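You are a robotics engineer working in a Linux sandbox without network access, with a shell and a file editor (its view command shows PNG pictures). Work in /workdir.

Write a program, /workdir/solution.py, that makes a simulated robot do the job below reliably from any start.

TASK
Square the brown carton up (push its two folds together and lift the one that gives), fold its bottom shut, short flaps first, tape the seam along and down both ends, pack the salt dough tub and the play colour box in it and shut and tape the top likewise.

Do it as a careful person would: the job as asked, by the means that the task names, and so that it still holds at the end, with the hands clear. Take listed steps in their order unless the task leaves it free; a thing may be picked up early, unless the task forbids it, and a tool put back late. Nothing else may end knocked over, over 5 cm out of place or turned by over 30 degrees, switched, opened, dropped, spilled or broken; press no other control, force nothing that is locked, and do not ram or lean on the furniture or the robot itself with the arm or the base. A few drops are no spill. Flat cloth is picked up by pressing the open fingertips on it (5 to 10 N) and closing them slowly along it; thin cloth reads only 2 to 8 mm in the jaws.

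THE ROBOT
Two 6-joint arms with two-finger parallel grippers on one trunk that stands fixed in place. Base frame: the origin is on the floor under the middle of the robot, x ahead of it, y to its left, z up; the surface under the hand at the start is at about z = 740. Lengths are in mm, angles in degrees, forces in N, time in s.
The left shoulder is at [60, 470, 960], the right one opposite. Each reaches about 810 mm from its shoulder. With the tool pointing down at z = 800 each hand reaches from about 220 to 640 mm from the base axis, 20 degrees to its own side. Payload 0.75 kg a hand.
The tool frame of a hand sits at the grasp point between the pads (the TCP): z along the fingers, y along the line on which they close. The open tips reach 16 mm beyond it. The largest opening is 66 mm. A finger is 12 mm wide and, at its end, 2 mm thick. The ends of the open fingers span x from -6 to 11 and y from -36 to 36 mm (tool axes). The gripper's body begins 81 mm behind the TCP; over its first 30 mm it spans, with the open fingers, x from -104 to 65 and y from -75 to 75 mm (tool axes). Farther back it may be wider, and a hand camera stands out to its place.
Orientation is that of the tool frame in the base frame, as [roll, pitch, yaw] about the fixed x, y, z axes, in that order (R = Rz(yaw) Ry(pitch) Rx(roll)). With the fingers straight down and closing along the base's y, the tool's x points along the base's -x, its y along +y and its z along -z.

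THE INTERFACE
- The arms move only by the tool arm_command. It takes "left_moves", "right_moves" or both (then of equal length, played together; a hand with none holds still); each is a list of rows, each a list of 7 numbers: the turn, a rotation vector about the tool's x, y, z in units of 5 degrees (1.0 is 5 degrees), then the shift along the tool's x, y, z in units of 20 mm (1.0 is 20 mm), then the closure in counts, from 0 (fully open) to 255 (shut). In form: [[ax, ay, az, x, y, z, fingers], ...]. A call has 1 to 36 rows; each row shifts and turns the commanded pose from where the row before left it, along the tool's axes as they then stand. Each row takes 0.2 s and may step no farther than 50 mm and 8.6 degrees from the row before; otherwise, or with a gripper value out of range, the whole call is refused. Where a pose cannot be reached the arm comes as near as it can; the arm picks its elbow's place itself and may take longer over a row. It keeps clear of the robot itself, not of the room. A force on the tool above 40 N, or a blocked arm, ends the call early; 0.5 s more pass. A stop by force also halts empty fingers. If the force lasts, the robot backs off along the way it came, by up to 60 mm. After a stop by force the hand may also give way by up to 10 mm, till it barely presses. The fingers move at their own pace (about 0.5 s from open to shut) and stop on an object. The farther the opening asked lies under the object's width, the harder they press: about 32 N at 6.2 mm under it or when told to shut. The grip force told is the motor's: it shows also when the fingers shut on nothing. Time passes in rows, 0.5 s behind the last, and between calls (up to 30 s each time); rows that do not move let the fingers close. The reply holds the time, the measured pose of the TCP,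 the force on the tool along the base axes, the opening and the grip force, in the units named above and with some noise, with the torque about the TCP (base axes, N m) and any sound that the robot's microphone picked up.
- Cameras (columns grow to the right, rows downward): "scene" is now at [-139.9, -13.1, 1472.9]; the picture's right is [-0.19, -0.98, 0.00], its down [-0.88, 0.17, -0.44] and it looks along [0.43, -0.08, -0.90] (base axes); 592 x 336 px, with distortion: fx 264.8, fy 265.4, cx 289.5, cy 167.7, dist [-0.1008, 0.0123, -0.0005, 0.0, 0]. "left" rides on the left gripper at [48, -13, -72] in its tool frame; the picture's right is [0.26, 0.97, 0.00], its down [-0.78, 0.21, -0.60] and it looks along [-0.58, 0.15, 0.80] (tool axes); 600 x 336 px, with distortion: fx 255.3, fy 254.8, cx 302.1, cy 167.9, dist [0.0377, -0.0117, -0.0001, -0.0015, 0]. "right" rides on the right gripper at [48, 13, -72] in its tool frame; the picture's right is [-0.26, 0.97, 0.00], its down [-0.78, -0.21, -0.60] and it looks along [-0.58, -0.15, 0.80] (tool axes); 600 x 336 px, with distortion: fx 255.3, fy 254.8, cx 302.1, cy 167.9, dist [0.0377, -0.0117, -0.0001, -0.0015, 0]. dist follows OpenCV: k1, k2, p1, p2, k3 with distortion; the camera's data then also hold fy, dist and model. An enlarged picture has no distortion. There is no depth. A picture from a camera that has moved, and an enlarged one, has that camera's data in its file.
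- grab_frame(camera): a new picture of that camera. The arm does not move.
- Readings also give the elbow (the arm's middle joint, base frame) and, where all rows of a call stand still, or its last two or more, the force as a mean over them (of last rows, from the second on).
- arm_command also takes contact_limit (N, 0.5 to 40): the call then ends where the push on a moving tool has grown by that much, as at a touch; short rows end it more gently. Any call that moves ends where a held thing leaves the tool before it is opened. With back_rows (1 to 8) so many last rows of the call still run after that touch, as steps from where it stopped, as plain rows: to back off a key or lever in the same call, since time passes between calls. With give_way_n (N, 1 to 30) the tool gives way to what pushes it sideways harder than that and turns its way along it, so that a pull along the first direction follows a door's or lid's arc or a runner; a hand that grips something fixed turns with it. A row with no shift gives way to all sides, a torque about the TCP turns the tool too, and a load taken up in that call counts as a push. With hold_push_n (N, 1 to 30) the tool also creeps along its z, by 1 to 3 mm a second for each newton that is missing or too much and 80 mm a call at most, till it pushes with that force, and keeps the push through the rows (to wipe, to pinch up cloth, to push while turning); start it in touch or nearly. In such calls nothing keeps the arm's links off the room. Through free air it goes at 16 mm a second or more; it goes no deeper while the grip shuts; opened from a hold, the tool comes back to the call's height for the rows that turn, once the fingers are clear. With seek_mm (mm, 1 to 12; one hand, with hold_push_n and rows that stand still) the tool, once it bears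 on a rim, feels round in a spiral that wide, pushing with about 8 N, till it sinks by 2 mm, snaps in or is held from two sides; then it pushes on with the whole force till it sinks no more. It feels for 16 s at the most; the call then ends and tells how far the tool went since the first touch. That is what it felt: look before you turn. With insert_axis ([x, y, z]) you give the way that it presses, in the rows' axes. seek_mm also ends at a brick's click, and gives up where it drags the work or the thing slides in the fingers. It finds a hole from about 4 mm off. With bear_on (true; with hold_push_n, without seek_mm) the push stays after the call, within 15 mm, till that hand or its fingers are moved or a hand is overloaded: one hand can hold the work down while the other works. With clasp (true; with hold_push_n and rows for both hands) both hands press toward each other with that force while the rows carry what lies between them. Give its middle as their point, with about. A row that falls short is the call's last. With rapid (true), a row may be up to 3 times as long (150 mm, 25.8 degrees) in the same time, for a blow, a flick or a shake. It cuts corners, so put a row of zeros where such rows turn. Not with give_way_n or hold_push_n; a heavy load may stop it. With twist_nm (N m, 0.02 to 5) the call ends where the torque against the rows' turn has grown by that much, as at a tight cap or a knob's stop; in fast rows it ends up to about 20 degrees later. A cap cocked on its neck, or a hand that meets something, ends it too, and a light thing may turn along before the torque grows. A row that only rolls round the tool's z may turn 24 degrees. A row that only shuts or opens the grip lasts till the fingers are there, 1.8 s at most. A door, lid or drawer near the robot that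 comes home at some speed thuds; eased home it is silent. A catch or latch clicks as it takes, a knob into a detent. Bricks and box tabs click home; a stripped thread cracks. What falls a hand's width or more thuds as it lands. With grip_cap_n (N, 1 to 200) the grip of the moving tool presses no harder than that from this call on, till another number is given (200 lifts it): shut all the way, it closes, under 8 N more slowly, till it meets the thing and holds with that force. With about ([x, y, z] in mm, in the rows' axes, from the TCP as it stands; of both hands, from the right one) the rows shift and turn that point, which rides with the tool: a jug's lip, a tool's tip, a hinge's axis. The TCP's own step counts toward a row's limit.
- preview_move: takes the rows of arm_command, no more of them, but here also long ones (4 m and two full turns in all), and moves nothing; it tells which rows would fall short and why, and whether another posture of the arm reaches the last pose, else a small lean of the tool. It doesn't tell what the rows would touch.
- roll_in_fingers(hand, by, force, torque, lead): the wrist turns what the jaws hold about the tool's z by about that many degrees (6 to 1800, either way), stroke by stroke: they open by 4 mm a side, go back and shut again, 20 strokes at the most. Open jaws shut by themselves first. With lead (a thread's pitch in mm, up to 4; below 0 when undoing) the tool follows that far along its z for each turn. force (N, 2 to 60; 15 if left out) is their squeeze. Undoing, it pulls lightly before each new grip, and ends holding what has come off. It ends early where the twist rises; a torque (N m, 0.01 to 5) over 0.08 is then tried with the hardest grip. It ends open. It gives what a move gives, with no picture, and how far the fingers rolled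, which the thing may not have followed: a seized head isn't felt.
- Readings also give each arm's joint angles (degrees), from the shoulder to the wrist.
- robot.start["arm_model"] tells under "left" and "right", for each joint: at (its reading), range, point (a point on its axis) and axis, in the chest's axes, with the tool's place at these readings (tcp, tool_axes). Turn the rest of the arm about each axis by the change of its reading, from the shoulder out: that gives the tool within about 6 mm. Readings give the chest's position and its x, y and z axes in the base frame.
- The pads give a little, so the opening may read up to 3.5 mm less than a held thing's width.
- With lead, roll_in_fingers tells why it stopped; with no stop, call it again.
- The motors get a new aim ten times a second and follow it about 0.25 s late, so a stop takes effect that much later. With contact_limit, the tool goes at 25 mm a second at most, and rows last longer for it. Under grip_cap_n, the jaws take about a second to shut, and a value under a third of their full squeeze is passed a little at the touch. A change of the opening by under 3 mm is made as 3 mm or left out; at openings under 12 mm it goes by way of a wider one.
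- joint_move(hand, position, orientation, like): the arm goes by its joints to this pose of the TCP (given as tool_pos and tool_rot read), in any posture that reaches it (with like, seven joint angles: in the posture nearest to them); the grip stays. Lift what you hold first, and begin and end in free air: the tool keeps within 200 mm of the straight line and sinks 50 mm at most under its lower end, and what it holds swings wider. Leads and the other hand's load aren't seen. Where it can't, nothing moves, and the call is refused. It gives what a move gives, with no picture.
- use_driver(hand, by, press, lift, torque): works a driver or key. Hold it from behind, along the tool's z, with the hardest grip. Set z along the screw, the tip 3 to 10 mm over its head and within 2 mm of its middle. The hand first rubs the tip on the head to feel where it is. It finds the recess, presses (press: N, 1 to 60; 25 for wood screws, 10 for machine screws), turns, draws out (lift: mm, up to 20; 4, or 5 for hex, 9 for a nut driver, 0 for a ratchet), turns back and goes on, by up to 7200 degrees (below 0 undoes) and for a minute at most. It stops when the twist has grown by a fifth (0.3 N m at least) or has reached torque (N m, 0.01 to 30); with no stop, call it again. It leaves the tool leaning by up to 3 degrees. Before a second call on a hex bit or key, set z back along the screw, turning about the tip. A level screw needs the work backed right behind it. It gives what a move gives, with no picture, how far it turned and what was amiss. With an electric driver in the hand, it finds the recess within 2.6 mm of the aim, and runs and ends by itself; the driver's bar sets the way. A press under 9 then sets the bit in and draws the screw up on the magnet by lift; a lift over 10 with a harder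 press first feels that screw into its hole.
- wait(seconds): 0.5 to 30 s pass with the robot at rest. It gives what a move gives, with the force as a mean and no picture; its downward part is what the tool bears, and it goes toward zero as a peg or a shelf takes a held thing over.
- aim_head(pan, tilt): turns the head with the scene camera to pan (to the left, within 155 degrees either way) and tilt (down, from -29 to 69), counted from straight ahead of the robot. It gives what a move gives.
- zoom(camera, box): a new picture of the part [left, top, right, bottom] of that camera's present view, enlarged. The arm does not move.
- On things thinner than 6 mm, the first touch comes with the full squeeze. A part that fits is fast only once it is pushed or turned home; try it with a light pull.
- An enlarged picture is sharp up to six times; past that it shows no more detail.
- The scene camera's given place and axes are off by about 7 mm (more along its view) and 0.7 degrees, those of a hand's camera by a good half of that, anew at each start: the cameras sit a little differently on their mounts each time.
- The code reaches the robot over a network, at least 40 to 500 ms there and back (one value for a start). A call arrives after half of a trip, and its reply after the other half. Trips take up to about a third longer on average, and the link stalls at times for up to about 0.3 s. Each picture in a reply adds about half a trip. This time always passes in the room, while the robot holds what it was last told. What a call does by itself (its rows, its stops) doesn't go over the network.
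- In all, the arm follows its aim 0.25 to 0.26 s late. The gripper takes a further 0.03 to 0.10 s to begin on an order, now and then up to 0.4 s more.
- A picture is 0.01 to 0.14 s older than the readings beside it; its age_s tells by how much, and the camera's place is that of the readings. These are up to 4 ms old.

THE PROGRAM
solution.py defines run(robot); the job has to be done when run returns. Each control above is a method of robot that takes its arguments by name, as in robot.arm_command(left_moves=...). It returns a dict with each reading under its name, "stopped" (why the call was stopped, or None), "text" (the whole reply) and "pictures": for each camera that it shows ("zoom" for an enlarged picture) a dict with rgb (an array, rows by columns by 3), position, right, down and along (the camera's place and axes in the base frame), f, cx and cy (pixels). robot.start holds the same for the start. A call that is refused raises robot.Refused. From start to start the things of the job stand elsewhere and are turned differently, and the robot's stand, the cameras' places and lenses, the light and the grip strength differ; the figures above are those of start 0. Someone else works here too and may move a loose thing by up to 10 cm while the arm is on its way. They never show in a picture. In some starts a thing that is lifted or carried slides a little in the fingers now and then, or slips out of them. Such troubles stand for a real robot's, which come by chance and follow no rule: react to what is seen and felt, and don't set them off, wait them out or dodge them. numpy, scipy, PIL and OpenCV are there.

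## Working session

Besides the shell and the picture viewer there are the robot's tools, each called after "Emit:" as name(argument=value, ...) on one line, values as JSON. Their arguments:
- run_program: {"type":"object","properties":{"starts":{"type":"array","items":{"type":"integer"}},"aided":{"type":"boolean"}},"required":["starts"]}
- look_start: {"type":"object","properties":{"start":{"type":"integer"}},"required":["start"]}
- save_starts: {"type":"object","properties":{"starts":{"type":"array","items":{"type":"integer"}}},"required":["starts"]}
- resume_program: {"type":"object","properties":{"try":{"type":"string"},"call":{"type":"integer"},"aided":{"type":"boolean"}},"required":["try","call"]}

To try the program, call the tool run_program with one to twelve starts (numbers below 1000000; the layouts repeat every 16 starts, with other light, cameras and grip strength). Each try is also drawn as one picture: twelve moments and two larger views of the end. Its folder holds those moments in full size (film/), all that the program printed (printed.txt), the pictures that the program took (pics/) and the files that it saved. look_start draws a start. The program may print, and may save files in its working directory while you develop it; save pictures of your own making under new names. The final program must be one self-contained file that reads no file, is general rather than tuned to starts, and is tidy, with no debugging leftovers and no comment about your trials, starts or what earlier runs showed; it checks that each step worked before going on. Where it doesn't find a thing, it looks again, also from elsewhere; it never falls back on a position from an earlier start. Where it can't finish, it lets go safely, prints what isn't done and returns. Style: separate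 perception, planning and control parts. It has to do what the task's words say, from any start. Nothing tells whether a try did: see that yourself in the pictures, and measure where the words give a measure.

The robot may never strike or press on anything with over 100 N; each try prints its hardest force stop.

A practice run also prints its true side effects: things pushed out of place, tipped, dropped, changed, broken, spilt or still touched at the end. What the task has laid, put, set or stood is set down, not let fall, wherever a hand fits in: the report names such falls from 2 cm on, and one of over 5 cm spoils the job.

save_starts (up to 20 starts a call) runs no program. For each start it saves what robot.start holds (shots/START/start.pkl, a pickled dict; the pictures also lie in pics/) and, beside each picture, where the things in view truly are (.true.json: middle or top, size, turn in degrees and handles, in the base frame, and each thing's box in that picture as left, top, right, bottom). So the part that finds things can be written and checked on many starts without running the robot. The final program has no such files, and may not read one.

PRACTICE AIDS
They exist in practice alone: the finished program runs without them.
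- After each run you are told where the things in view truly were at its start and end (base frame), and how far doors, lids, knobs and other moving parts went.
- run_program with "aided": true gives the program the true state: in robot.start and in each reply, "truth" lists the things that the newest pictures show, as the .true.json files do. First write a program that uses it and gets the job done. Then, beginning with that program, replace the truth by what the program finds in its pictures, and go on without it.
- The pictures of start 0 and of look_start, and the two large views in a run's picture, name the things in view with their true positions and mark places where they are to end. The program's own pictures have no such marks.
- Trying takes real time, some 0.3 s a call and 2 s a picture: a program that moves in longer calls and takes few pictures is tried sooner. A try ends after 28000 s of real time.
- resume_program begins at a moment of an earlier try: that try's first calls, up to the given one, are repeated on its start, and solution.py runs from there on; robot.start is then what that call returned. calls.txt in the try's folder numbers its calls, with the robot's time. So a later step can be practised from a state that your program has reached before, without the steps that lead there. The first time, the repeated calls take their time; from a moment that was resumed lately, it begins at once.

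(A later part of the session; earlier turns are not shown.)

```bash
cd /workdir && ls && wc -l src/* && cat runs/153_start307/log.txt | tail -60 | cut -c1-220
```

```text
__pycache__
bak
dev
pics
runs
shots
solution.py
src
start0
view
   189 src/a_base.py
   219 src/b_control.py
   142 src/c_calibration.py
    95 src/d_things.py
   365 src/e_sight.py
   462 src/g_plan.py
   876 src/h_job.py
    14 src/z_run.py
  2362 total
   ! 294 roll:2099 heard: rip
   ! 302 roll:2099 heard: rip
   ! 304 roll:2099 heard: rip
   ! 305 roll:2099 heard: rip
   ! 307 make_way:2149 heard: rip
   ! 313 roll:2099 heard: rip
   ! 314 roll:2099 heard: rip
   ! 315 roll:2099 heard: rip, rip
   ! 318 roll:2099 heard: rip
   ! 324 roll:2099 heard: rip
   ! 326 roll:2099 heard: rip
   ! 327 roll:2099 heard: rip
   ! 330 roll:2099 heard: snap
   333 lay_tape True [(160, 90)]
   held tip[-54. -18.  -5.] beta 61 play -0 twist -0
   G true tip[-47. -17.  -0.] beta 57 play -0 twist 1 op 21.8 q [  8.  -0. 109.   0.  72. -43.]
   344 see gun S [ 453.  -435.4   -8.1]  err [-4.   4.6 -0.1]
   345 fit carton [ 324.7 -119.6  143.7    6.8] ('true', array([ 329.2, -116.2,  859. ,  141. ]))
   347 taped seam 0.378
   350 taped near 0.377
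   351 taped far 0.554
== ck 8 call 354 t=539
   355 fit carton [ 324.4 -119.4  143.6    6.9] ('true', array([ 329.2, -116.2,  859. ,  141. ]))
   380 fit carton [322.3 -97.3  92.8   2.3] ('true', array([328.7, -90.2, 859. ,  93. ]))
   407 fit carton [344.7 -97.7  93.3   3.4] ('true', array([351.7, -91.2, 859. ,  93. ]))
   435 fit carton [331.6 -99.   94.6   0.6] ('true', array([336.5, -93.3, 798. ,  95. ]))
   436 taped seam 0.006
   437 fit carton [330.  -98.8  94.7   0.2] ('true', array([336.5, -93.3, 798. ,  95. ]))
== ck 9 call 438 t=651
   439 fit carton [330.  -98.5  94.6   0.1] ('true', array([336.5, -93.3, 798. ,  95. ]))
   440 see tub S [354.1 247.4   0. ]  err [ 0.1 -4.6  0. ]
   441 fit carton [330.  -98.7  94.7   0.1] ('true', array([336.5, -93.3, 798. ,  95. ]))
   456 fit carton [336.7  20.2  84.4  -5.1] ('true', array([343.4,  27. , 797. ,  86. ]))
   458 see tub H [351.1 249.7   0. ]  err [-2.9 -2.3  0. ]
   464 BACK OFF ('check_hold:1620', ('the salt dough tub is not in the hand',))
   T back [343  27 797  86] fbf=87 t93
   470 fit carton [336.9  20.3  84.1  -5.5] ('true', array([343.4,  27. , 797. ,  86. ]))
   471 inside False (array([248.5,  43.9, -31. ]), 87)
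   472 see tub S [509.8 111.5   0. ] NO err [ 192.8 -166.5   -0. ]
   474 see tub S [296.  313.9   0. ] NO err [-21.   35.9  -0. ]
   locate salt dough tub none
   locate salt dough tub none
   locate salt dough tub none
   481 see tub S [300.8 314.8   0. ] NO err [-16.2  36.8  -0. ]
   locate salt dough tub none
   locate salt dough tub none
   locate salt dough tub none
   489 see tub S [295.8 313.8   0. ] NO err [-21.2  35.8  -0. ]
   locate salt dough tub none
   locate salt dough tub none
   locate salt dough tub none
   497 see tub S [296.9 315.2   0. ] NO err [-20.1  37.2  -0. ]
   locate salt dough tub none
   locate salt dough tub none
   locate salt dough tub none
   505 see tub S [296.2 314.1   0. ] NO err [-20.8  36.1  -0. ]
   locate salt dough tub none
   locate salt dough tub none
CRASH Failed('the salt dough tub is not to be seen') [('<lambda>', 2346), ('pack', 2337), ('persist', 1500), ('attempt', 2333), ('park', 1662), ('persist', 1500), ('attempt', 1640), ('find', 1578)]
   T crash [343  27 797  86] fbf=87 t93
```

```bash
cd /workdir && cat src/h_job.py
```

```text
# ======================================================================== the job

GRIP_FORCE = 20
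# The jaws' openings that tell that a thing is held.
WIDTHS = {TUB: (46, 60), BOX: (37, 51), GUN: (16, 28), FALLEN_GUN: (16, 28), FLAT_CARTON: (0.8, 9)}


class Job:
    """The steps of the job, each with its check."""

    def __init__(self, robot):
        self.rig = Rig(robot)
        self.left, self.right = self.arms = self.rig.left, self.rig.right
        self.eyes = Eyes(self.rig)
        self.places, self.carton, self.floor = {}, None, {self.left: 0.0, self.right: 0.0}
        self.taken, self.gun_home, self.gun_fell, self.hold = {}, None, False, None

    def persist(self, attempt, tries, trouble, *arms):
        """Repeat an attempt till it tells that its aim is reached. After a stop, these hands or both back off first."""
        stopped = False
        for count in range(tries):
            try:
                if stopped:
                    self.back_off(*(arms or self.arms))
                    stopped = False
                if attempt(count):
                    return
            except Stopped:
                stopped = True
        raise Failed(trouble)

    def back_off(self, *arms):
        """Put back whatever these hands hold, and take them to rest."""
        ways = {arm: -Z if arm.push[2] < -7 else arm.aim.R[:, 2] for arm in arms}
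        for arm in arms:
            thing, grip = self.taken.get(arm, (None, None))
            if thing is GUN and self.holds(arm, GUN):
                self.return_gun()
                continue
            arm.push, self.gun_fell = np.zeros(3), self.gun_fell or thing is GUN
            if thing in (TUB, BOX) and self.holds(arm, thing):
                lift = max(arm.aim.p[2] + 40, TABLE + LID + RIM + 60) - grip.p[2]
                self.rig.move({arm: arm.aim + (grip.p[2] + lift - arm.aim.p[2]) * Z}, step=15)
                self.rig.travel({arm: grip + lift * Z}, step=20)
                self.set_down(arm, grip)
            elif thing in (FLAT_CARTON, FALLEN_GUN):
                self.rig.touch(arm, 15)
            if thing is not None:
                self.let_go(arm, min(66, arm.opening + 14))
        self.rig.move({arm: arm.aim - 30 * ways[arm] for arm in arms}, step=15)
        self.rest(*arms)

    def give_up(self):
        """Let go of everything safely, as far as that can be done."""
        for _ in range(3):
            try:
                return self.back_off(*self.arms)
            except (Failed, self.rig.robot.Refused):
                continue

    # ---- getting to know the room

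    def calibrate(self):
        """Take pictures from many sides, to learn where the hands and the cameras truly are."""
        rig, eyes = self.rig, self.eyes
        for arm in self.arms:
            rig.swing(arm, posture(arm.hand, ASIDE))
        rig.call('aim_head', pan=0, tilt=52)
        shots = [eyes.shot('scene', (x, y, x + 210, y + 119)) for x, y in ((190, 60), (190, 140), (60, 80), (320, 90))]
        for shift in (0, 6):
            for arm in self.arms:
                for q in VIEWPOINTS:
                    rig.swing(arm, posture(arm.hand, q - vec(shift, shift, 0, 0, 0, 0)))
                    shots.append(eyes.shot(arm.hand))
                rig.swing(arm, posture(arm.hand, ASIDE))
            if eyes.calibrate(shots):
                return rig.set_zeros(eyes.calibration)
        raise Failed('the cameras show too little to place the hands by')

    def survey(self):
        for thing in (FLAT_CARTON, GUN, TUB, BOX):
            self.find(thing)
        self.map = self.eyes.table_map(self.places)
        self.eyes.note_backdrop(self.map)
        self.stations = Stations(self.room(*self.places), self.places[GUN])
        for arm in self.arms:
            self.rig.swing(arm, REST[arm.hand])

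    def room(self, *without, carton=None):
        places = {thing: place for thing, place in self.places.items() if thing not in without}
        return Room(self.map, places, carton or self.carton)

    def find(self, thing):
        """Find a thing on the table: from the head, and failing that from the hands."""
        place = self.eyes.find(thing, near=self.places.get(thing))
        for arm, q in product(self.arms, VIEWPOINTS[[4, 5]]):
            if place is None and arm not in self.taken and not arm.push.any():
                back = arm.aim
                self.rig.grip(arm, OPEN)
                self.rig.swing(arm, posture(arm.hand, q))
                place = self.eyes.find(thing, arm.hand) or self.eyes.find(thing)
                self.rig.swing(arm, back)
        if place is None:
            raise Failed(f'the {thing.name} is not to be seen')
        self.places[thing] = place
        return place

    def rest(self, *arms):
        """Raise these hands and take them out of the head's sight of the work."""
        for arm in arms:
            arm.push, arm.trim = np.zeros(3), np.zeros(6)
        self.rig.move({arm: arm.aim + max(0, (930 if self.carton else 900) - arm.aim(TIP)[2]) * Z for arm in arms})
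        self.rig.travel({arm: REST[arm.hand] for arm in arms})
        for arm in arms:
            self.rig.resync(arm)

    # ---- taking and setting down the tub and the box

    def pick(self, arm, thing, bites):
        """Grip the tub or the box where it stands. Gives the bite that was taken."""
        rig, place = self.rig, self.places[thing]
        arm.closure = OPEN
        for _ in range(4):
            ease, bite, yaw = best_grip(self.room(thing, FLAT_CARTON), arm.hand, thing, place, bites)
            if ease < -16:
                raise Stopped(f'the {thing.name} stands out of reach')
            rig.travel({arm: bite.viewpoint(place, yaw)})
            before, place = place, self.eyes.find(thing, arm.hand, place) or self.find(thing)
            self.places[thing] = place
            if np.linalg.norm(place.p - before.p) < 15:
                break
        grip = bite.grip(place, yaw + wrap(heading(place) - heading(before), 180))
        rig.move({arm: [grip + HOVER, grip + 45 * Z]})
        rig.move({arm: grip}, step=5, contact_limit=20)
        rig.settle(arm)
        self.taken[arm] = thing, grip
        rig.grip(arm, SHUT, grip_cap_n=GRIP_FORCE)
        self.check_hold(arm, thing)
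        return bite

    def holds(self, arm, thing):
        return WIDTHS[thing][0] < arm.opening < WIDTHS[thing][1]

    def check_hold(self, arm, thing):
        if not self.holds(arm, thing):
            raise Stopped(f'the {thing.name} is not in the hand')

    def let_go(self, arm, opening=66):
        arm.push, arm.load = np.zeros(3), Load()
        self.rig.grip(arm, closure(opening), grip_cap_n=200)
        self.taken.pop(arm, None)

    def set_down(self, arm, pose):
        """Lower what the hand holds till it stands."""
        self.rig.move({arm: pose + 12 * Z}, step=12)
        self.rig.touch(arm, 28)

    def packing_station(self, thing, place):
        """The best place for the open carton while a thing is packed from where it stands, and the ease of that."""
        ease = lambda carton: packing_ease(self.room(thing, FLAT_CARTON, carton=carton), thing, place)
        return first_good([self.stations.packing + vec(0, -shift, LID) for shift in (0, 20, 40, 55)], ease, 11)

    def park(self, thing):
        """Stand the tub or the box where the left hand can take it for packing, and out of the way till then."""
        def attempt(count):
            place, room, slack = self.find(thing), self.room(thing, FLAT_CARTON), 5 * count
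            out_of_the_way = self.carton is not None or parking_margin(room, self.stations, thing, place) > 2 - slack
            if out_of_the_way and self.packing_station(thing, place)[1] > max(1, 5 - slack):
                return True
            arm = first_good(self.arms, lambda arm: best_grip(room, arm.hand, thing, place, PARKING[thing])[0], 0)[0]
            bite = self.pick(arm, thing, PARKING[thing])
            place, room = self.places[thing], self.room(thing)

            def ease(spot):
                setting = best_grip(room, arm.hand, thing, spot, [bite])[0] + 5
                if arm is self.right or setting < 0:
                    return setting
                return min(setting, self.packing_station(thing, spot)[1])
            spot = first_good(spots(room, self.stations, thing, place, midway=arm is self.right) + [place], ease, 10)[0]
            grip = bite.grip(spot, best_grip(room, arm.hand, thing, spot, [bite])[2])
            lift = carrying_height(self.room(thing, FLAT_CARTON), thing, place, spot) * Z
            self.rig.move({arm: arm.aim + lift}, step=15)
            self.rig.travel({arm: grip + lift}, step=20)
            self.set_down(arm, grip)
            self.places[thing] = spot
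            self.let_go(arm)
            self.rest(arm)
        self.persist(attempt, 7, f'the {thing.name} cannot be moved out of the way')

    def make_room(self):
        self.park(TUB)
        self.park(BOX)

    # ---- squaring the carton up

    def slide_carton(self):
        """Slide the flat carton, under the fingertips, to where both hands can work on it."""
        rig, goal = self.rig, self.stations.squaring

        def attempt(_):
            place = self.find(FLAT_CARTON)
            if np.linalg.norm(place.p - goal.p) < 18 and abs(wrap(heading(place))) < 5:
                return True
            room = self.room(FLAT_CARTON)
            route = sliding_route(room, place, goal)
            grips = {rig.arms[hand]: grip for hand, grip in sliding_grips(room, [place] + route).items()}
            for arm in grips:
                arm.closure = OPEN
            rig.travel({arm: place * grip + 120 * Z for arm, grip in grips.items()})
            rig.move({arm: place * grip + 15 * Z for arm, grip in grips.items()})
            if all(rig.touch(arm, 30) for arm in grips):
                grips = {arm: grip + (arm.aim.p - (place * grip).p) * Z for arm, grip in grips.items()}
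                for pose in route:
                    for arm, grip in grips.items():
                        way = (pose * grip).p - arm.aim.p
                        arm.push = (way / max(np.linalg.norm(way), 5) * 4.5 - 11 * Z) / len(grips)
                    rig.move({arm: pose * grip for arm, grip in grips.items()}, step=8, spin=2, ease=False)
            self.rest(*grips)
        self.persist(attempt, 7, 'the flat carton cannot be slid into reach of both hands')

    def lift_fold(self, place, angle, height):
        """Push the carton's two folds together and lift the right one. Gives its place once its walls stand."""
        rig, left, right = self.rig, self.left, self.right
        left.closure, right.closure = SHUT, OPEN
        floor = {left: 0.0, right: 0.0}
        prop = lambda y, rise=0.0, angle=0.0: fold_prop(place, y, floor[left] + rise, angle)
        lifter = lambda angle, out=0.0, rise=0.0: fold_lifter(place, angle, height, out, floor[right] + rise)
        rig.travel({left: prop(125, 170), right: lifter(angle, 14, 170 - raised(angle)[2])})
        rig.move({left: prop(115, 22), right: lifter(angle, 14, 14)})
        for arm, point in [(left, TIP), (right, OUTER)][:2 if angle == FLAT else 1]:
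            rig.touch(arm, 40)
            floor[arm] = self.floor[arm] = arm.point(point)[2] - TABLE
        left.push = -3 * Z
        wanted = lifter(angle)(OUTER)[2]
        for _ in range(4):
            rig.move({left: prop(106), right: [lifter(angle, 14, -6), lifter(angle, 14), lifter(angle, 7)]}, step=8)
            error = right.point(OUTER)[2] - wanted
            if abs(error) < 0.5:
                break
            floor[right] -= error
        rig.move({left: prop(LENGTH / 2), right: lifter(angle)}, step=8)

        def squeeze(angle, force):
            way = unit(LENGTH * Y - raised(angle)) * force
            left.push = place.R @ vec(0, -way[1], -3)
            right.push = place.R @ (way - np.interp(angle, (20, 45), (0, 1.5)) * Z)
            rig.move({left: [prop(LENGTH / 2, angle=angle)] * 2, right: [lifter(angle)] * 2}, step=8, spin=3)
            span = lambda one, other: np.linalg.norm(one(TIP) - other(OUTER))
            return span(left.pose, right.pose) - span(left.aim, right.aim)

        squeeze(angle, 3)
        first, path = squeeze(angle, 6), [angle]
        place = place + place.R @ Y * (place.inverse()(left.point())[1] - LENGTH / 2 - 1)
        for place in between([place, self.stations.squaring], 15, 3) if angle != FLAT else ():
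            squeeze(angle, 6)
        for step, force in (stage for stage in SQUEEZE if stage[0] > angle):
            path.append(step)
            if not -16 < squeeze(step, force) < first + (5.5 if step <= 30 else 20):
                break
        else:
            return place
        for step in sorted(set(path[:-1]), reverse=True):
            squeeze(step, 4)
        left.push, right.push = np.zeros(3), np.zeros(3)
        rig.move({left: left.aim + place.R @ vec(0, 8, 16), right: right.aim - place.R @ Y * 15}, step=6)
        rig.move({left: left.aim + place.R @ vec(0, 70, 150), right: right.aim + 120 * Z})
        return None

    def overbend(self, place, angle, furthest):
        """Lean the walls far past upright by a fingertip on top, so that they spring back to square."""
        rig, left, right = self.rig, self.left, self.right
        propped, right.closure = left.push.any(), OPEN
        top = lambda angle, rise: top_presser(place, angle, rise)
        if not propped:
            rig.travel({right: top(angle, 60)})
            rig.move({right: top(angle, 12)})
        right.push = place.R @ vec(0, 2, -4)
        rig.move({right: top(angle, -2)}, step=4, spin=2)
        rise = right.point(INNER)[2] - top(angle, 0)(INNER)[2]
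        right.push = place.R @ vec(0, 2, -8)
        rig.move({right: [top(angle, rise + 3), top(angle, rise), top(angle, rise)]})
        lacking = np.clip(10 - right.force[2], 0, 7)
        if propped:
            rig.press(right, place.R @ vec(0, 3, -11 - lacking))
            left.push = np.zeros(3)
            rig.move({left: left.aim + place.R @ vec(0, 28, 30), right: top(97, rise)}, step=6, spin=2)
            rig.move({left: [left.aim + place.R @ shift for shift in (vec(0, 22, 60), vec(0, 115, 170))]})
        for step in np.linspace(97, furthest, 6):
            force = np.interp(step, (100, 140), (8 + lacking, 4))
            right.push = place.R @ vec(0, np.interp(step, (90, 120), (2.5, 0)), -force)
            rig.move({right: top(step, rise)}, step=8, spin=3)
        rig.call('wait', seconds=6)
        right.push = np.zeros(3)
        rig.move({right: [top(step, rise + 0.15 * (furthest - step)) for step in np.linspace(furthest, 100, 4)[1:]]
                  + [top(95, 35)]}, step=10, spin=4)

    def square_up(self):
        """Open the flat carton to a tube, and see that its walls stay square by themselves.

        A carton that is raised only a little is hard to tell from a flat one, so it is tried as both in turn."""
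< truncated lines 303-575 >
... grip_cap_n=200)
        self.show_gun()

    def show_gun(self):
        """Bring the gun before the head, and see how it hangs in the fingers."""
        rig, arm, shown = self.rig, self.right, gun_shown(self.carton)
        high = lambda pose: pose + (self.carton.p[2] + 280 - pose(TIP)[2]) * Z
        arm.push, arm.trim, arm.load = np.zeros(3), np.zeros(6), Load(GUN_WEIGHT)
        if self.hold is None:
            rig.move({arm: [arm.aim + 20 * Z, gun_lifted(arm.aim)]}, step=15)
            rig.move({arm: gun_turning(arm.aim, shown)}, spin=8)
            self.hold = gun_hold(GUN_HANG + 4)
        elif np.linalg.norm(arm.aim.p - shown.p) > 30:
            rig.move({arm: [high(arm.aim), high(shown + vec(-40, 90, 0)), shown]}, step=20, spin=5)
        self.check_hold(arm, GUN)
        self.hold = self.eyes.gun_hold(arm.pose, self.hold) or self.hold
        arm.load = Load(GUN_WEIGHT, self.hold.inverse()(GUN_CENTRE), self.hold.inverse()(ROLLER))

    def return_gun(self):
        """Set the gun on its toe where it belongs, and let it down on its side."""
        rig, arm = self.rig, self.right
        self.show_gun()
        grip, hold = gun_grip(self.gun_home, arm.zero), self.hold
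        hang = np.degrees(np.arctan2(hold.R[0, 2], -hold.R[2, 2]))
        lowered = lambda angle: gun_raised(grip, angle, hold(TIP))
        rig.move({arm: gun_turning(arm.aim, gun_lifted(lowered(hang)))}, spin=8)
        rig.move({arm: [lowered(hang) + 30 * Z, lowered(hang - 2)]}, step=12)
        arm.load = Load(0.6 * GUN_WEIGHT)
        rig.move({arm: lowered(hang - 6)}, step=8, grip_cap_n=12)
        rig.move({arm: [lowered(angle) for angle in np.linspace(hang - 6, 4, 5)[1:]]}, step=12)
        arm.load = Load()
        rig.move({arm: lowered(0)}, step=4)
        self.let_go(arm, 50)
        self.rest(arm)

    def tidy_gun(self):
        """Put the gun back, and see that it lies where it belongs."""
        def attempt(count):
            if self.right not in self.taken:
                if close_to(self.find_gun(), self.gun_home, 18 + 5 * count, 9 + 3 * count):
                    return True
                self.take_gun()
            self.return_gun()
        self.persist(attempt, 6, 'the tape gun is not back in its place')

    def roll(self, along, height, lean, forward=0.0, down=0.0, step=6):
        """Take the gun's roller to a place at the seam, pressing forward and down. Gives where it seems to be."""
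        left, right, carton = self.left, self.right, self.felt(self.right)
        right.push = carton.R @ vec(forward, 0, -down)
        paths = {right: taping_gun(carton, along, height, lean) * self.hold}
        if left.push.any():
            left.push, paths[left] = carton.R @ vec(-0.6 * forward, 0, left.push[2]), left.aim
        self.rig.move(paths, step=step, spin=4)
        return (carton.inverse() * right.pose * self.hold.inverse())(ROLLER)

    def catch_tape(self):
        """Press the tape's end on the far wall and roll it up toward the edge.

        Gives where the wall seems to be under a light and under a firm push, which the gun yields to."""
        rig, roll = self.rig, self.roll
        for lean, force in ((-18, 7), (-24, 8), (-18, 10)):
            roll(-WALL - 15, -5, lean, step=10)
            rig.settle(self.right)
            light = roll(-WALL, -5, lean, 4)[0]
            firm = min(roll(light, -2, lean, force)[0], -WALL + 8)
            rig.heard = ''
            firm = roll(firm, 30, -18, force)[0]
            if 'rip' in rig.heard.split('snap')[-1]:
                rig.heard = ''
                return light, firm
            roll(-WALL - 15, 30, -18)
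        raise Stopped('the tape does not catch on the wall')

    def tape_far_edge(self, light, firm):
        """Roll the tape up the far wall and over its edge. Gives the height at which the roller seems to run on top."""
        roll, onto = self.roll, light + 30
        edge = next((height for height in range(41, 80, 4) if roll(firm - 2, height, -18, 6)[0] > firm + 4), 80)
        roll(light + 4, edge + 10, -12, 3)
        for height in range(edge + 12, 100, 5):
            if roll(onto, height, -4, 1)[0] > onto - 9:
                break
        top = roll(onto, max(edge - 2, LID + 4), 2, 0.5, 4)[2]
        top = roll(onto, top, 8, 1, 12)[2]
        if not LID - 9 < top < LID + 28:
            raise Stopped('the roller does not get on top')
        return top

    def roll_on_top(self, along, top, lean, force):
        """Roll on along the seam. Gives the height at which the roller seems to run; None beyond the near edge."""
        reached, aside, height = self.roll(along, top, lean, 2 if lean < 20 else 1, force)
        if reached > 95 and height < top - 5:
            return None
        if abs(aside) > 22 or abs(height - top) > 14:
            raise Stopped('the roller has left the seam')
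        return height if lean < 30 else top

    def make_way(self):
        """Take the left hand off the seam, and hold the carton down beside it."""
        rig, left, carton = self.rig, self.left, self.carton
        holder, left.push = side_holder(self.felt(left)), np.zeros(3)
        rig.move({left: left.aim + carton.R @ vec(20, -10, 45)})
        left.closure = SHUT
        rig.move({left: [holder + carton.R @ vec(35, -30, 40), holder + 12 * Z]})
        rig.settle(left)
        for force in (8, 22):
            left.push = -force * Z
            rig.move({left: holder}, step=5)

    def tape_seam(self, wall, top):
        """Roll the tape along the seam and round the near edge. Gives the height at which the roller seemed to run."""
        for along in (-55, -30):
            top = self.roll_on_top(along, top, 8, 12)
        self.make_way()
        for way, lean, force in ((122, 8, 12), (162, 14, 13), (193, 26, 13), (191, 44, 9), (191, 58, 8),
                                 (201, 58, 9), (210, 58, 9), (219, 58, 8), (228, 58, 7)):
            height = self.roll_on_top(wall + way, top, lean, force)
            if height is None:
                break
            top = height
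        return top

    def tape_near_end(self, top):
        """Roll the tape down the near wall from just under its edge. True if the tape has not torn till there.

        The gun swings down in the fingers as it is pressed on this wall, so the hand rises meanwhile."""
        roll = self.roll
        for landing in (top - 19, top - 25, top - 31):
            roll(WALL + 4, landing, 60)
            self.rig.settle(self.right)
            wall = roll(WALL - 2, landing + 2, 60, -3)[0]
            for rise in (8, 12):
                wall = roll(wall - 2, landing + rise, 60, -6)[0] if wall > WALL - 22 else wall
            if wall > WALL - 22 and roll(wall, top - 31, 60, -6)[2] < top - 19:
                break
            roll(WALL + 8, top, 60)
        else:
            raise Stopped('the roller does not get on the near wall')
        whole = 'snap' not in self.rig.heard
        roll(wall, top - 50, 60, -6)
        return whole

    def lay_tape(self):
        """Roll the tape up the far end, along the seam and down the near end, and cut it. True if it is whole."""
        rig, left = self.rig, self.left
        light, firm = self.catch_tape()
        whole = self.tape_near_end(self.tape_seam(light, self.tape_far_edge(light, firm)))
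        for along, height, lean in ((WALL + 8, 10, 58), (150, 25, 48), (160, 90, 30)):
            self.roll(along, height, lean)
        left.push = np.zeros(3)
        rig.move({left: [left.aim + 25 * Z, left.aim + self.carton.R @ vec(40, -130, 80)]})
        self.rest(left)
        return whole

    def ready_gun(self, lower):
        """Hold the flaps shut with the left hand, and bring the gun before the far end with the right one."""
        def attempt(_):
            if self.gun_fell:
                self.find_gun()
            if not self.left.push.any():
                self.hold_flaps(lower)
            self.carton = self.eyes.shut_carton(self.carton, lower)
            self.take_gun()
            self.roll(-190, 30, 0, step=15)
            return True
        self.persist(attempt, 6, 'the tape gun does not stay in the hand', self.right)

    def taped(self):
        """Whether tape shows along the seam and down both ends."""
        if not self.eyes.seam_taped(self.carton):
            return False
        poses = {arm: end_viewpoint(self.carton, arm.hand) for arm in self.arms}
        self.left.closure = self.right.closure = OPEN
        self.rig.travel({arm: pose + 60 * Z for arm, pose in poses.items()})
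        self.rig.move(poses)
        shows = all(self.eyes.end_taped(self.carton, hand) for hand in HANDS)
        self.rest(*self.arms)
        return shows

    def tape(self, lower):
        """Tape the shut flaps, and again if the tape has torn or does not show."""
        def attempt(_):
            self.ready_gun(lower)
            whole = self.lay_tape()
            self.tidy_gun()
            self.carton = self.eyes.shut_carton(self.carton, lower)
            return whole and self.taped()
        self.persist(attempt, 6, 'the tape does not hold')

    # ---- moving the carton between both hands

    def clasp(self, clasp, share=0.0, out=0.0, rise=0.0, drift=None, **options):
        """Take both hands to their places in a clasp, pressing toward each other with a share of its force."""
        paths = {}
        for arm in self.arms:
            arm.push = -SIDE[arm.hand] * share * clasp.force * clasp.middle.R[:, 0]
            paths[arm] = clasp.pose(arm.hand, out) + (self.floor[arm] + rise) * Z + (drift[arm] if drift else 0)
        self.rig.move(paths, **options)

    def spread(self, clasp):
        """How much farther apart than they are aimed the clasping hands stand."""
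        left, right = (arm.point() - arm.aim(TIP) for arm in self.arms)
        return (left - right) @ clasp.middle.R[:, 0]

    def carry(self, route):
        """Take the carton along a route of clasps, making up for how the arms trail; stop if it gets away."""
        arms, clasp = self.arms, route[0]
        self.left.closure = self.right.closure = closure(clasp.opening)
        self.rig.travel({arm: clasp.pose(arm.hand, 35) + 120 * Z for arm in arms})
        self.clasp(clasp, out=25, rise=20)
        self.clasp(clasp, out=15)
        self.rig.settle(*arms)
        for share in (0.2, 0.6, 1):
            self.clasp(clasp, share, step=4)
        drift = {arm: np.zeros(3) for arm in arms}
        for clasp in route[1:] if abs(self.spread(clasp)) < 14 else ():
            self.clasp(clasp, 1, drift=drift, step=10, spin=5, ease=False)
            if self.spread(clasp) < -16:
                break
            apart = clasp.middle.R[:, 0] * self.spread(clasp) / 2
            for arm in arms:
                drift[arm] = 0.4 * drift[arm] - 0.6 * (arm.point() - arm.aim(TIP) - SIDE[arm.hand] * apart)
        self.clasp(clasp, 0.3, drift=drift)
        self.clasp(clasp, out=18, rise=5, drift=drift, step=5)
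        self.clasp(clasp, out=35, rise=TABLE + 210 - clasp.middle.p[2])
        self.rest(*arms)

    def see_carton(self, upper, lower, *elsewhere):
        """Find the standing carton again, where it was or at other places where it may be."""
        for place in (*elsewhere, self.carton):
            seen = self.eyes.carton(place, upper, lower)
            if seen is not None:
                self.carton = seen
                return seen
        raise Failed('the carton is not to be seen standing')

    def bring(self, station, upper, lower, leeway=0.0):
        """Bring the standing carton to a station: by a flap if its top is open, else between both hands."""
        def attempt(count):
            carton, slack = self.see_carton(upper, lower, *[station][:count]), leeway + min(12 + 6 * count, 30)
            if close_to(carton, station, slack, slack / 2):
                return True
            if upper == SHUT_END:
                return self.carry(shifting_route(carton, station))
            hand, side = dragging_hand(carton, station)
            arm = self.rig.arms[hand]
            self.drag(arm, side, station)
            self.rig.settle(arm, within=3)
            self.leave_flap(arm, side, 0)
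            self.rest(arm)
        self.persist(attempt, 6, 'the carton does not come along')

    def flip(self):
        """Turn the carton over between both hands."""
        station, height = flipping_place(Room(self.map, self.places), self.stations.packing)

        def attempt(count):
            if count and not self.eyes.seam_taped(self.see_carton(SHUT_END, OPEN_END)):
                return self.see_carton(OPEN_END, SHUT_END)
            self.bring(station, SHUT_END, OPEN_END)
            self.carry(flipping_route(self.carton, height))
        self.persist(attempt, 5, 'the carton does not turn over')

    # ---- packing

    def stow(self, thing):
        """Set the tub or the box on the carton's floor."""
        rig, arm = self.rig, self.left
        self.pick(arm, thing, [PACKING[thing]])
        rig.move({arm: [arm.aim + 15 * Z, arm.aim + OVER_RIM]}, step=15)
        self.see_carton(OPEN_END, SHUT_END)
        pose = stowing(self.felt(arm), thing)
        rig.travel({arm: pose + OVER_RIM}, step=20)
        rig.move({arm: pose + 75 * Z}, step=15)
        rig.settle(arm)
        self.set_down(arm, pose)
        self.let_go(arm, min(66, arm.opening + 13))
        rig.move({arm: [arm.aim + 30 * Z, arm.aim + OVER_RIM - 30 * Z]}, step=12)
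        arm.closure = OPEN
        self.rest(arm)

    def pack(self, thing):
        """Put the tub or the box into the carton, and see that it is there."""
        def attempt(count):
            carton = self.see_carton(OPEN_END, SHUT_END)
            if count and self.eyes.inside(thing, carton):
                return True
            self.park(thing)
            if packing_ease(self.room(thing), thing, self.places[thing]) < 5:
                self.bring(self.packing_station(thing, self.places[thing])[0], OPEN_END, SHUT_END)
            self.stow(thing)
        self.persist(attempt, 6, f'the {thing.name} does not get into the carton')
        del self.places[thing]

    def steps(self):
        """The steps in their order, each with its name."""
        return [('look round', self.calibrate), ('find the things', self.survey), ('make room', self.make_room),
                ('slide the carton into reach', self.slide_carton), ('square the carton up', self.square_up),
                ('stand it on its head', self.stand_up), ('fold its bottom shut', lambda: self.fold_flaps(OPEN_END)),
                ('tape its bottom', lambda: self.tape(OPEN_END)), ('turn it over', self.flip),
                ('pack the tub', lambda: self.pack(TUB)), ('pack the box', lambda: self.pack(BOX)),
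                ('bring it back', lambda: self.bring(self.stations.taping, OPEN_END, SHUT_END, 12)),
                ('fold its top shut', lambda: self.fold_flaps(SHUT_END)), ('tape its top', lambda: self.tape(SHUT_END))]
```

```bash
cd /workdir && sed -n 300,580p src/h_job.py
```

```text
        """Open the flat carton to a tube, and see that its walls stay square by themselves.

        A carton that is raised only a little is hard to tell from a flat one, so it is tried as both in turn."""
        heights, furthest = (6.1, 6.9, 5.3, 7.7, 6.1, 4.5, 6.9, 5.3, 8.5, 6.1), 141

        def attempt(count):
            nonlocal furthest
            place, angle = self.eyes.tube(self.places[FLAT_CARTON])
            if place is None or angle < (18, 18, 12)[count % 3]:
                self.slide_carton()
                place, angle = self.places[FLAT_CARTON], FLAT
            self.places[FLAT_CARTON] = place
            if abs(angle - 90) < 6:
                return True
            if angle < 76:
                place, angle = self.lift_fold(place, angle, heights[count] if angle == FLAT else -2), 87
            else:
                furthest += 0.8 * (90 - angle)
            if place is not None:
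                self.places[FLAT_CARTON] = place
                self.overbend(place, angle, furthest)
            self.rest(*self.arms)
        self.persist(attempt, len(heights), 'the carton does not stay square')

    def raise_carton(self, place, goal):
        """Take the lying carton by its upper bottom flap and stand it on its head."""
        rig, arm = self.rig, self.right
        level = as_standing(place) * flap_pinch()
        grip = level.turned(place.R @ Y * 18, level(TIP))
        arm.closure = OPEN
        rig.swing(arm, grip - 60 * grip.R[:, 2] + 90 * Z)
        rig.move({arm: grip - 50 * grip.R[:, 2]})
        rig.settle(arm)
        rig.move({arm: grip}, step=10)
        self.taken[arm] = FLAT_CARTON, grip
        rig.grip(arm, SHUT)
        self.check_hold(arm, FLAT_CARTON)
        rig.move({arm: [pose * flap_pinch() for pose in raising_route(place, goal)]}, step=12, spin=4)
        rig.settle(arm)
        rig.move({arm: goal * flap_pinch()}, step=4)
        self.let_go(arm, 27)
        rig.move({arm: arm.aim + 55 * Z})
        self.rest(arm)

    def stand_up(self):
        """Stand the squared carton at the taping station with its bottom up."""
        goal = self.stations.taping + RIM * Z

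        def attempt(count):
            if count:
                self.carton = self.eyes.carton(goal, OPEN_END, OPEN_END)
                if self.carton is not None:
                    return True
                self.square_up()
            self.raise_carton(self.places[FLAT_CARTON], goal)
        self.persist(attempt, 5, 'the carton does not stand up')
        del self.places[FLAT_CARTON]

    # ---- folding the flaps

    def felt(self, arm):
        """The carton's place, at the height at which this hand has felt the table."""
        return self.carton + self.floor[arm] * Z

    def drag(self, arm, side, goal):
        """Pinch the open carton's short flap at its +x or -x end, and draw the carton by it to a goal."""
        rig, start = self.rig, self.felt(arm)
        arm.closure = OPEN
        rig.travel({arm: short_flap_pinch(start, side, 0, 105)})
        rig.move({arm: short_flap_pinch(start, side, 0, 40)}, step=12)
        rig.settle(arm)
        self.taken[arm] = FLAT_CARTON, arm.aim
        rig.grip(arm, SHUT)
        self.check_hold(arm, FLAT_CARTON)
        self.carton = upright(*goal.p[:2], heading(goal), self.carton.p[2])
        route = between([start, self.felt(arm)], 30, 9)
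        rig.move({arm: [short_flap_pinch(place, side, 0, 42) for place in route]}, step=8, spin=2.5)

    def leave_flap(self, arm, side, angle):
        self.let_go(arm, 40)
        clear = short_flap_pinch(self.felt(arm), side, angle, 90)
        self.rig.move({arm: [clear, clear + 30 * Z]})

    def crease_short_flaps(self, lower):
        """Pinch each short flap and bend it part way in: so it folds easily and keeps the open tube from shearing."""
        rig, arm = self.rig, self.right
        goal = self.stations.taping * upright(0, 0, -5 * (lower == OPEN_END))
        for side in (-1, 1):
            pinch = lambda angle: short_flap_pinch(self.felt(arm), side, angle, 40)
            self.drag(arm, side, goal)
            arm.push = -8 * Z
            rig.move({arm: [pinch(angle) for angle in (0, 15, 30, 45)]}, step=8, spin=4)
            rig.call('wait', seconds=5)
            rig.move({arm: pinch(CREASED_END[0])}, step=8, spin=4)
            rig.press(arm, np.zeros(3))
            self.leave_flap(arm, side, CREASED_END[0])
        self.rest(arm)

    def fold_short_flaps(self):
        """Fold both short flaps in: the far one till it stays, while the left hand goes on holding the near one."""
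        rig, left, right, carton = self.rig, self.left, self.right, self.carton

        def near(angle, reach, force=0.0):
            point, way = short_flap(1, angle, reach, -WIDTH / 2)
            left.push = carton.R @ way * force
            return at(self.felt(left)(point - 2 * way), leaning(carton, np.interp(angle, (0, 60), (35, 30)), 0, -Y))

        def far(angle, reach, force=0.0, across=-36, tilt=None, lean=0):
            point, way = short_flap(-1, angle, reach, across)
            right.push = carton.R @ way * force
            tilt = np.interp(angle, (0, 90), (40, 25)) if tilt is None else tilt
            return at(self.felt(right)(point), leaning(carton, -tilt, lean, X))

        left.closure, right.closure = OPEN, SHUT
        rig.travel({left: near(-35, 45) + 60 * Z, right: far(-35, 45) + 60 * Z})
        rig.move({left: near(-25, 45), right: far(-25, 45)})
        rig.settle(left, right)
        for angle, reach in ((0, 45), (20, 44), (40, 42), (60, 39), (80, 36), (93, 34)):
            force = SHORT_CREASE / reach * np.clip(0.2 + (angle - CREASED_END[0]) / 20, 0, 1)
            rig.move({left: near(angle, reach, force), right: far(angle, reach, force)}, step=8)
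        for angle, across, tilt, lean in ((115, -26, 15, 4), (135, -18, 7, 8), (152, -15, 3, 10)):
            rig.move({right: far(angle, 38, SHORT_CREASE / 38, across, tilt, lean)}, step=5, spin=4)
        rig.call('wait', seconds=6)
        rig.move({left: near(93, 34, 4), right: far(120, 38, 2, -15, 7, 8)}, step=8)
        rig.move({right: [far(75, 38, 0, -15, 7, 8), far(75, 38, 0, -15, 7, 8) + 90 * Z]})
        rig.settle(left)

    def fold_long_flaps(self):
        """Fold the long flaps over the short ones, and leave the open left hand holding both."""
        rig, left, right, carton = self.rig, self.left, self.right, self.carton

        def shut_finger(angle, reach, force=0.0):
            point, way = long_flap(1, angle, reach, 32)
            right.push = carton.R @ way * force
            return at(self.felt(right)(point), leaning(carton, -28, np.interp(angle, (0, 60), (15, 27)), Y))

        def outer_finger(angle, reach, force=0.0):
            left.push = carton.R @ long_flap(-1, angle, reach, 0)[1] * force
            return flap_holder(self.felt(left), angle, reach)

        for opening in (51, 36):
            left.closure = closure(opening)
            rig.move({left: [left.aim + carton.R @ Y * 7] * 2})
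        rig.travel({right: shut_finger(-25, 58) + 60 * Z})
        rig.move({right: shut_finger(-20, 58)})
        rig.settle(right)
        holding = left.push
        for angle, reach in ((0, 58), (15, 58), (30, 56), (45, 54), (60, 51), (75, 48), (90, 46)):
            goal = shut_finger(angle, reach, LONG_CREASE / reach * min(1, 0.15 + angle / 20))
            left.push = holding - right.push * (1, 1, 0)
            rig.move({right: goal, left: left.aim}, step=8)
            lag = (goal(TIP) - right.point()) @ unit(right.push)
            if lag > (3 if np.linalg.norm(right.force) > 23 else 9):
                raise Stopped('a long flap has jammed')
        rig.press(right, -15 * Z)
        left.push = np.zeros(3)
        rig.grip(left, closure(50))
        left.closure = OPEN
        rig.move({left: [left.aim + 40 * Z, outer_finger(-10, 54)]}, step=12)
        for angle, reach in ((0, 54), (15, 53), (30, 51), (45, 46), (60, 40), (75, 33), (90, 28)):
            goal = outer_finger(angle, reach, LONG_CREASE / max(reach, 40) * min(1, 0.15 + angle / 20))
            right.push = -15 * Z - left.push * (1, 1, 0)
            rig.move({left: goal, right: right.aim}, step=8)
        rig.press(left, -14 * Z)
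        right.push = np.zeros(3)
        rig.move({right: right.aim + carton.R @ vec(-10, 20, 40)})
        rig.press(left, -20 * Z)
        self.rest(right)

    def flaps_held(self):
        return abs(self.felt(self.left).inverse()(self.left.point())[2] - LID - 2) < 9

    def hold_flaps(self, lower):
        """Press the half risen long flaps shut again, from above, with the open left hand."""
        rig, left = self.rig, self.left
        self.carton = self.eyes.carton(self.carton, SHUT_END, lower) or self.carton
        left.closure, pose = OPEN, flap_holder(self.felt(left), 90, 37)
        rig.travel({left: pose + 90 * Z})
        rig.settle(left)
        for rise, force in ((35, 3), (15, 8), (0, 14), (0, 20)):
            left.push = -force * Z
            rig.move({left: pose + rise * Z}, step=6)
        if not self.flaps_held():
            raise Stopped('the flaps do not shut')

    def fold_flaps(self, lower):
        """Shut the upper end, short flaps first; lower tells how the other end is. The left hand stays on it."""
        def attempt(count):
            if count:
                self.back_off(*self.arms)
            else:
                self.crease_short_flaps(lower)
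            self.see_carton(CREASED_END, lower)
            self.fold_short_flaps()
            self.fold_long_flaps()
            return self.flaps_held()
        self.persist(attempt, 4, 'the flaps do not shut')

    # ---- taping

    def topple_gun(self, gun):
        """Tip the gun over from its edge."""
        path, self.right.closure = toppling(self.room(GUN), gun, self.gun_home), SHUT
        self.rig.travel({self.right: path[0]})
        self.rig.move({self.right: path[1] + 50 * Z})
        self.rig.move({self.right: path[1]}, step=8, contact_limit=20)
        self.rig.move({self.right: path[2:]}, step=7)

    def fetch_gun(self, gun):
        """Upend the gun by its handle, whichever side it lies on, and lay it on its side plate where it belongs."""
        rig, arm = self.rig, self.right
        (rising, sinking), arm.closure = fetching(self.room(GUN), gun, self.gun_home), closure(56)
        rig.travel({arm: rising[0] + 2 * HOVER})
        rig.move({arm: rising[0] + 45 * Z})
        rig.settle(arm)
        rig.move({arm: rising[0]}, step=8, contact_limit=20)
        self.taken[arm] = FALLEN_GUN, rising[0]
        rig.grip(arm, SHUT, grip_cap_n=12)
        self.check_hold(arm, FALLEN_GUN)
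        arm.load = Load(GUN_WEIGHT)
        rig.move({arm: rising[1:]}, step=15)
        rig.move({arm: arm.aim + 30 * Z}, step=10, grip_cap_n=200)
        rig.travel({arm: sinking[0] + 45 * Z}, step=15)
        rig.move({arm: sinking[:2]}, step=10)
        arm.load = Load(0.5 * GUN_WEIGHT)
        rig.move({arm: sinking[2:]}, step=12, grip_cap_n=12)
        self.let_go(arm, 50)

    def find_gun(self):
        """Find the gun. If it has fallen, first lay it on its side plate again, near where it belongs."""
        def attempt(_):
            self.rig.swing(self.right, posture('right', ASIDE))
            gun = self.eyes.fallen_gun()
            if gun is None and self.left.push.any():
                self.back_off(self.left)
                gun = self.eyes.fallen_gun()
            self.rig.swing(self.right, REST['right'])
            if gun is None or gun.R[2, 2] > 0.9 and close_to(gun, self.gun_home, 90, 50):
                self.places[GUN] = self.gun_home if gun is None else under(gun)
                return True
            (self.topple_gun if abs(gun.R[2, 2]) < 0.5 else self.fetch_gun)(gun)
            self.rest(self.right)
        if self.gun_fell and self.gun_home is not None:
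            self.persist(attempt, 9, 'the fallen tape gun cannot be picked up', self.right)
        self.gun_fell = False
        return self.find(GUN)

    def grip_gun(self):
        """Shut the right hand on the lying gun's handle. Gives where the gun lay."""
        rig, arm, place = self.rig, self.right, self.find_gun()
        for _ in range(3):
            arm.closure, aimed = closure(50), place
            rig.travel({arm: gun_grip(aimed, arm.zero) + HOVER})
            place = self.eyes.find(GUN, 'right', aimed) or self.eyes.find(GUN, near=aimed) or aimed
            if close_to(place, aimed, 15, 8):
                place = aimed
                break
        self.places[GUN], grip = place, gun_grip(place, arm.zero)
        rig.move({arm: grip + 30 * Z})
        rig.move({arm: grip}, step=8)
        rig.settle(arm)
        self.taken[arm] = GUN, grip
        rig.grip(arm, SHUT, grip_cap_n=200)
        self.check_hold(arm, GUN)
        return place

    def take_gun(self):
        """Grip the gun's handle, let the gun swing down about it on its toe, and bring it upright."""
        rig, arm = self.rig, self.right
        place = self.grip_gun()
        self.gun_home, self.hold, grip = self.gun_home or place, None, self.taken[arm][1]
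        rig.grip(arm, SHUT, grip_cap_n=12)
        arm.load = Load(0.6 * GUN_WEIGHT)
        rig.move({arm: [gun_raised(grip, angle) for angle in np.linspace(0, GUN_HANG, 6)[1:]]}, step=15)
        rig.settle(arm)
        rig.grip(arm, SHUT, grip_cap_n=200)
        self.show_gun()

    def show_gun(self):
        """Bring the gun before the head, and see how it hangs in the fingers."""
        rig, arm, shown = self.rig, self.right, gun_shown(self.carton)
```

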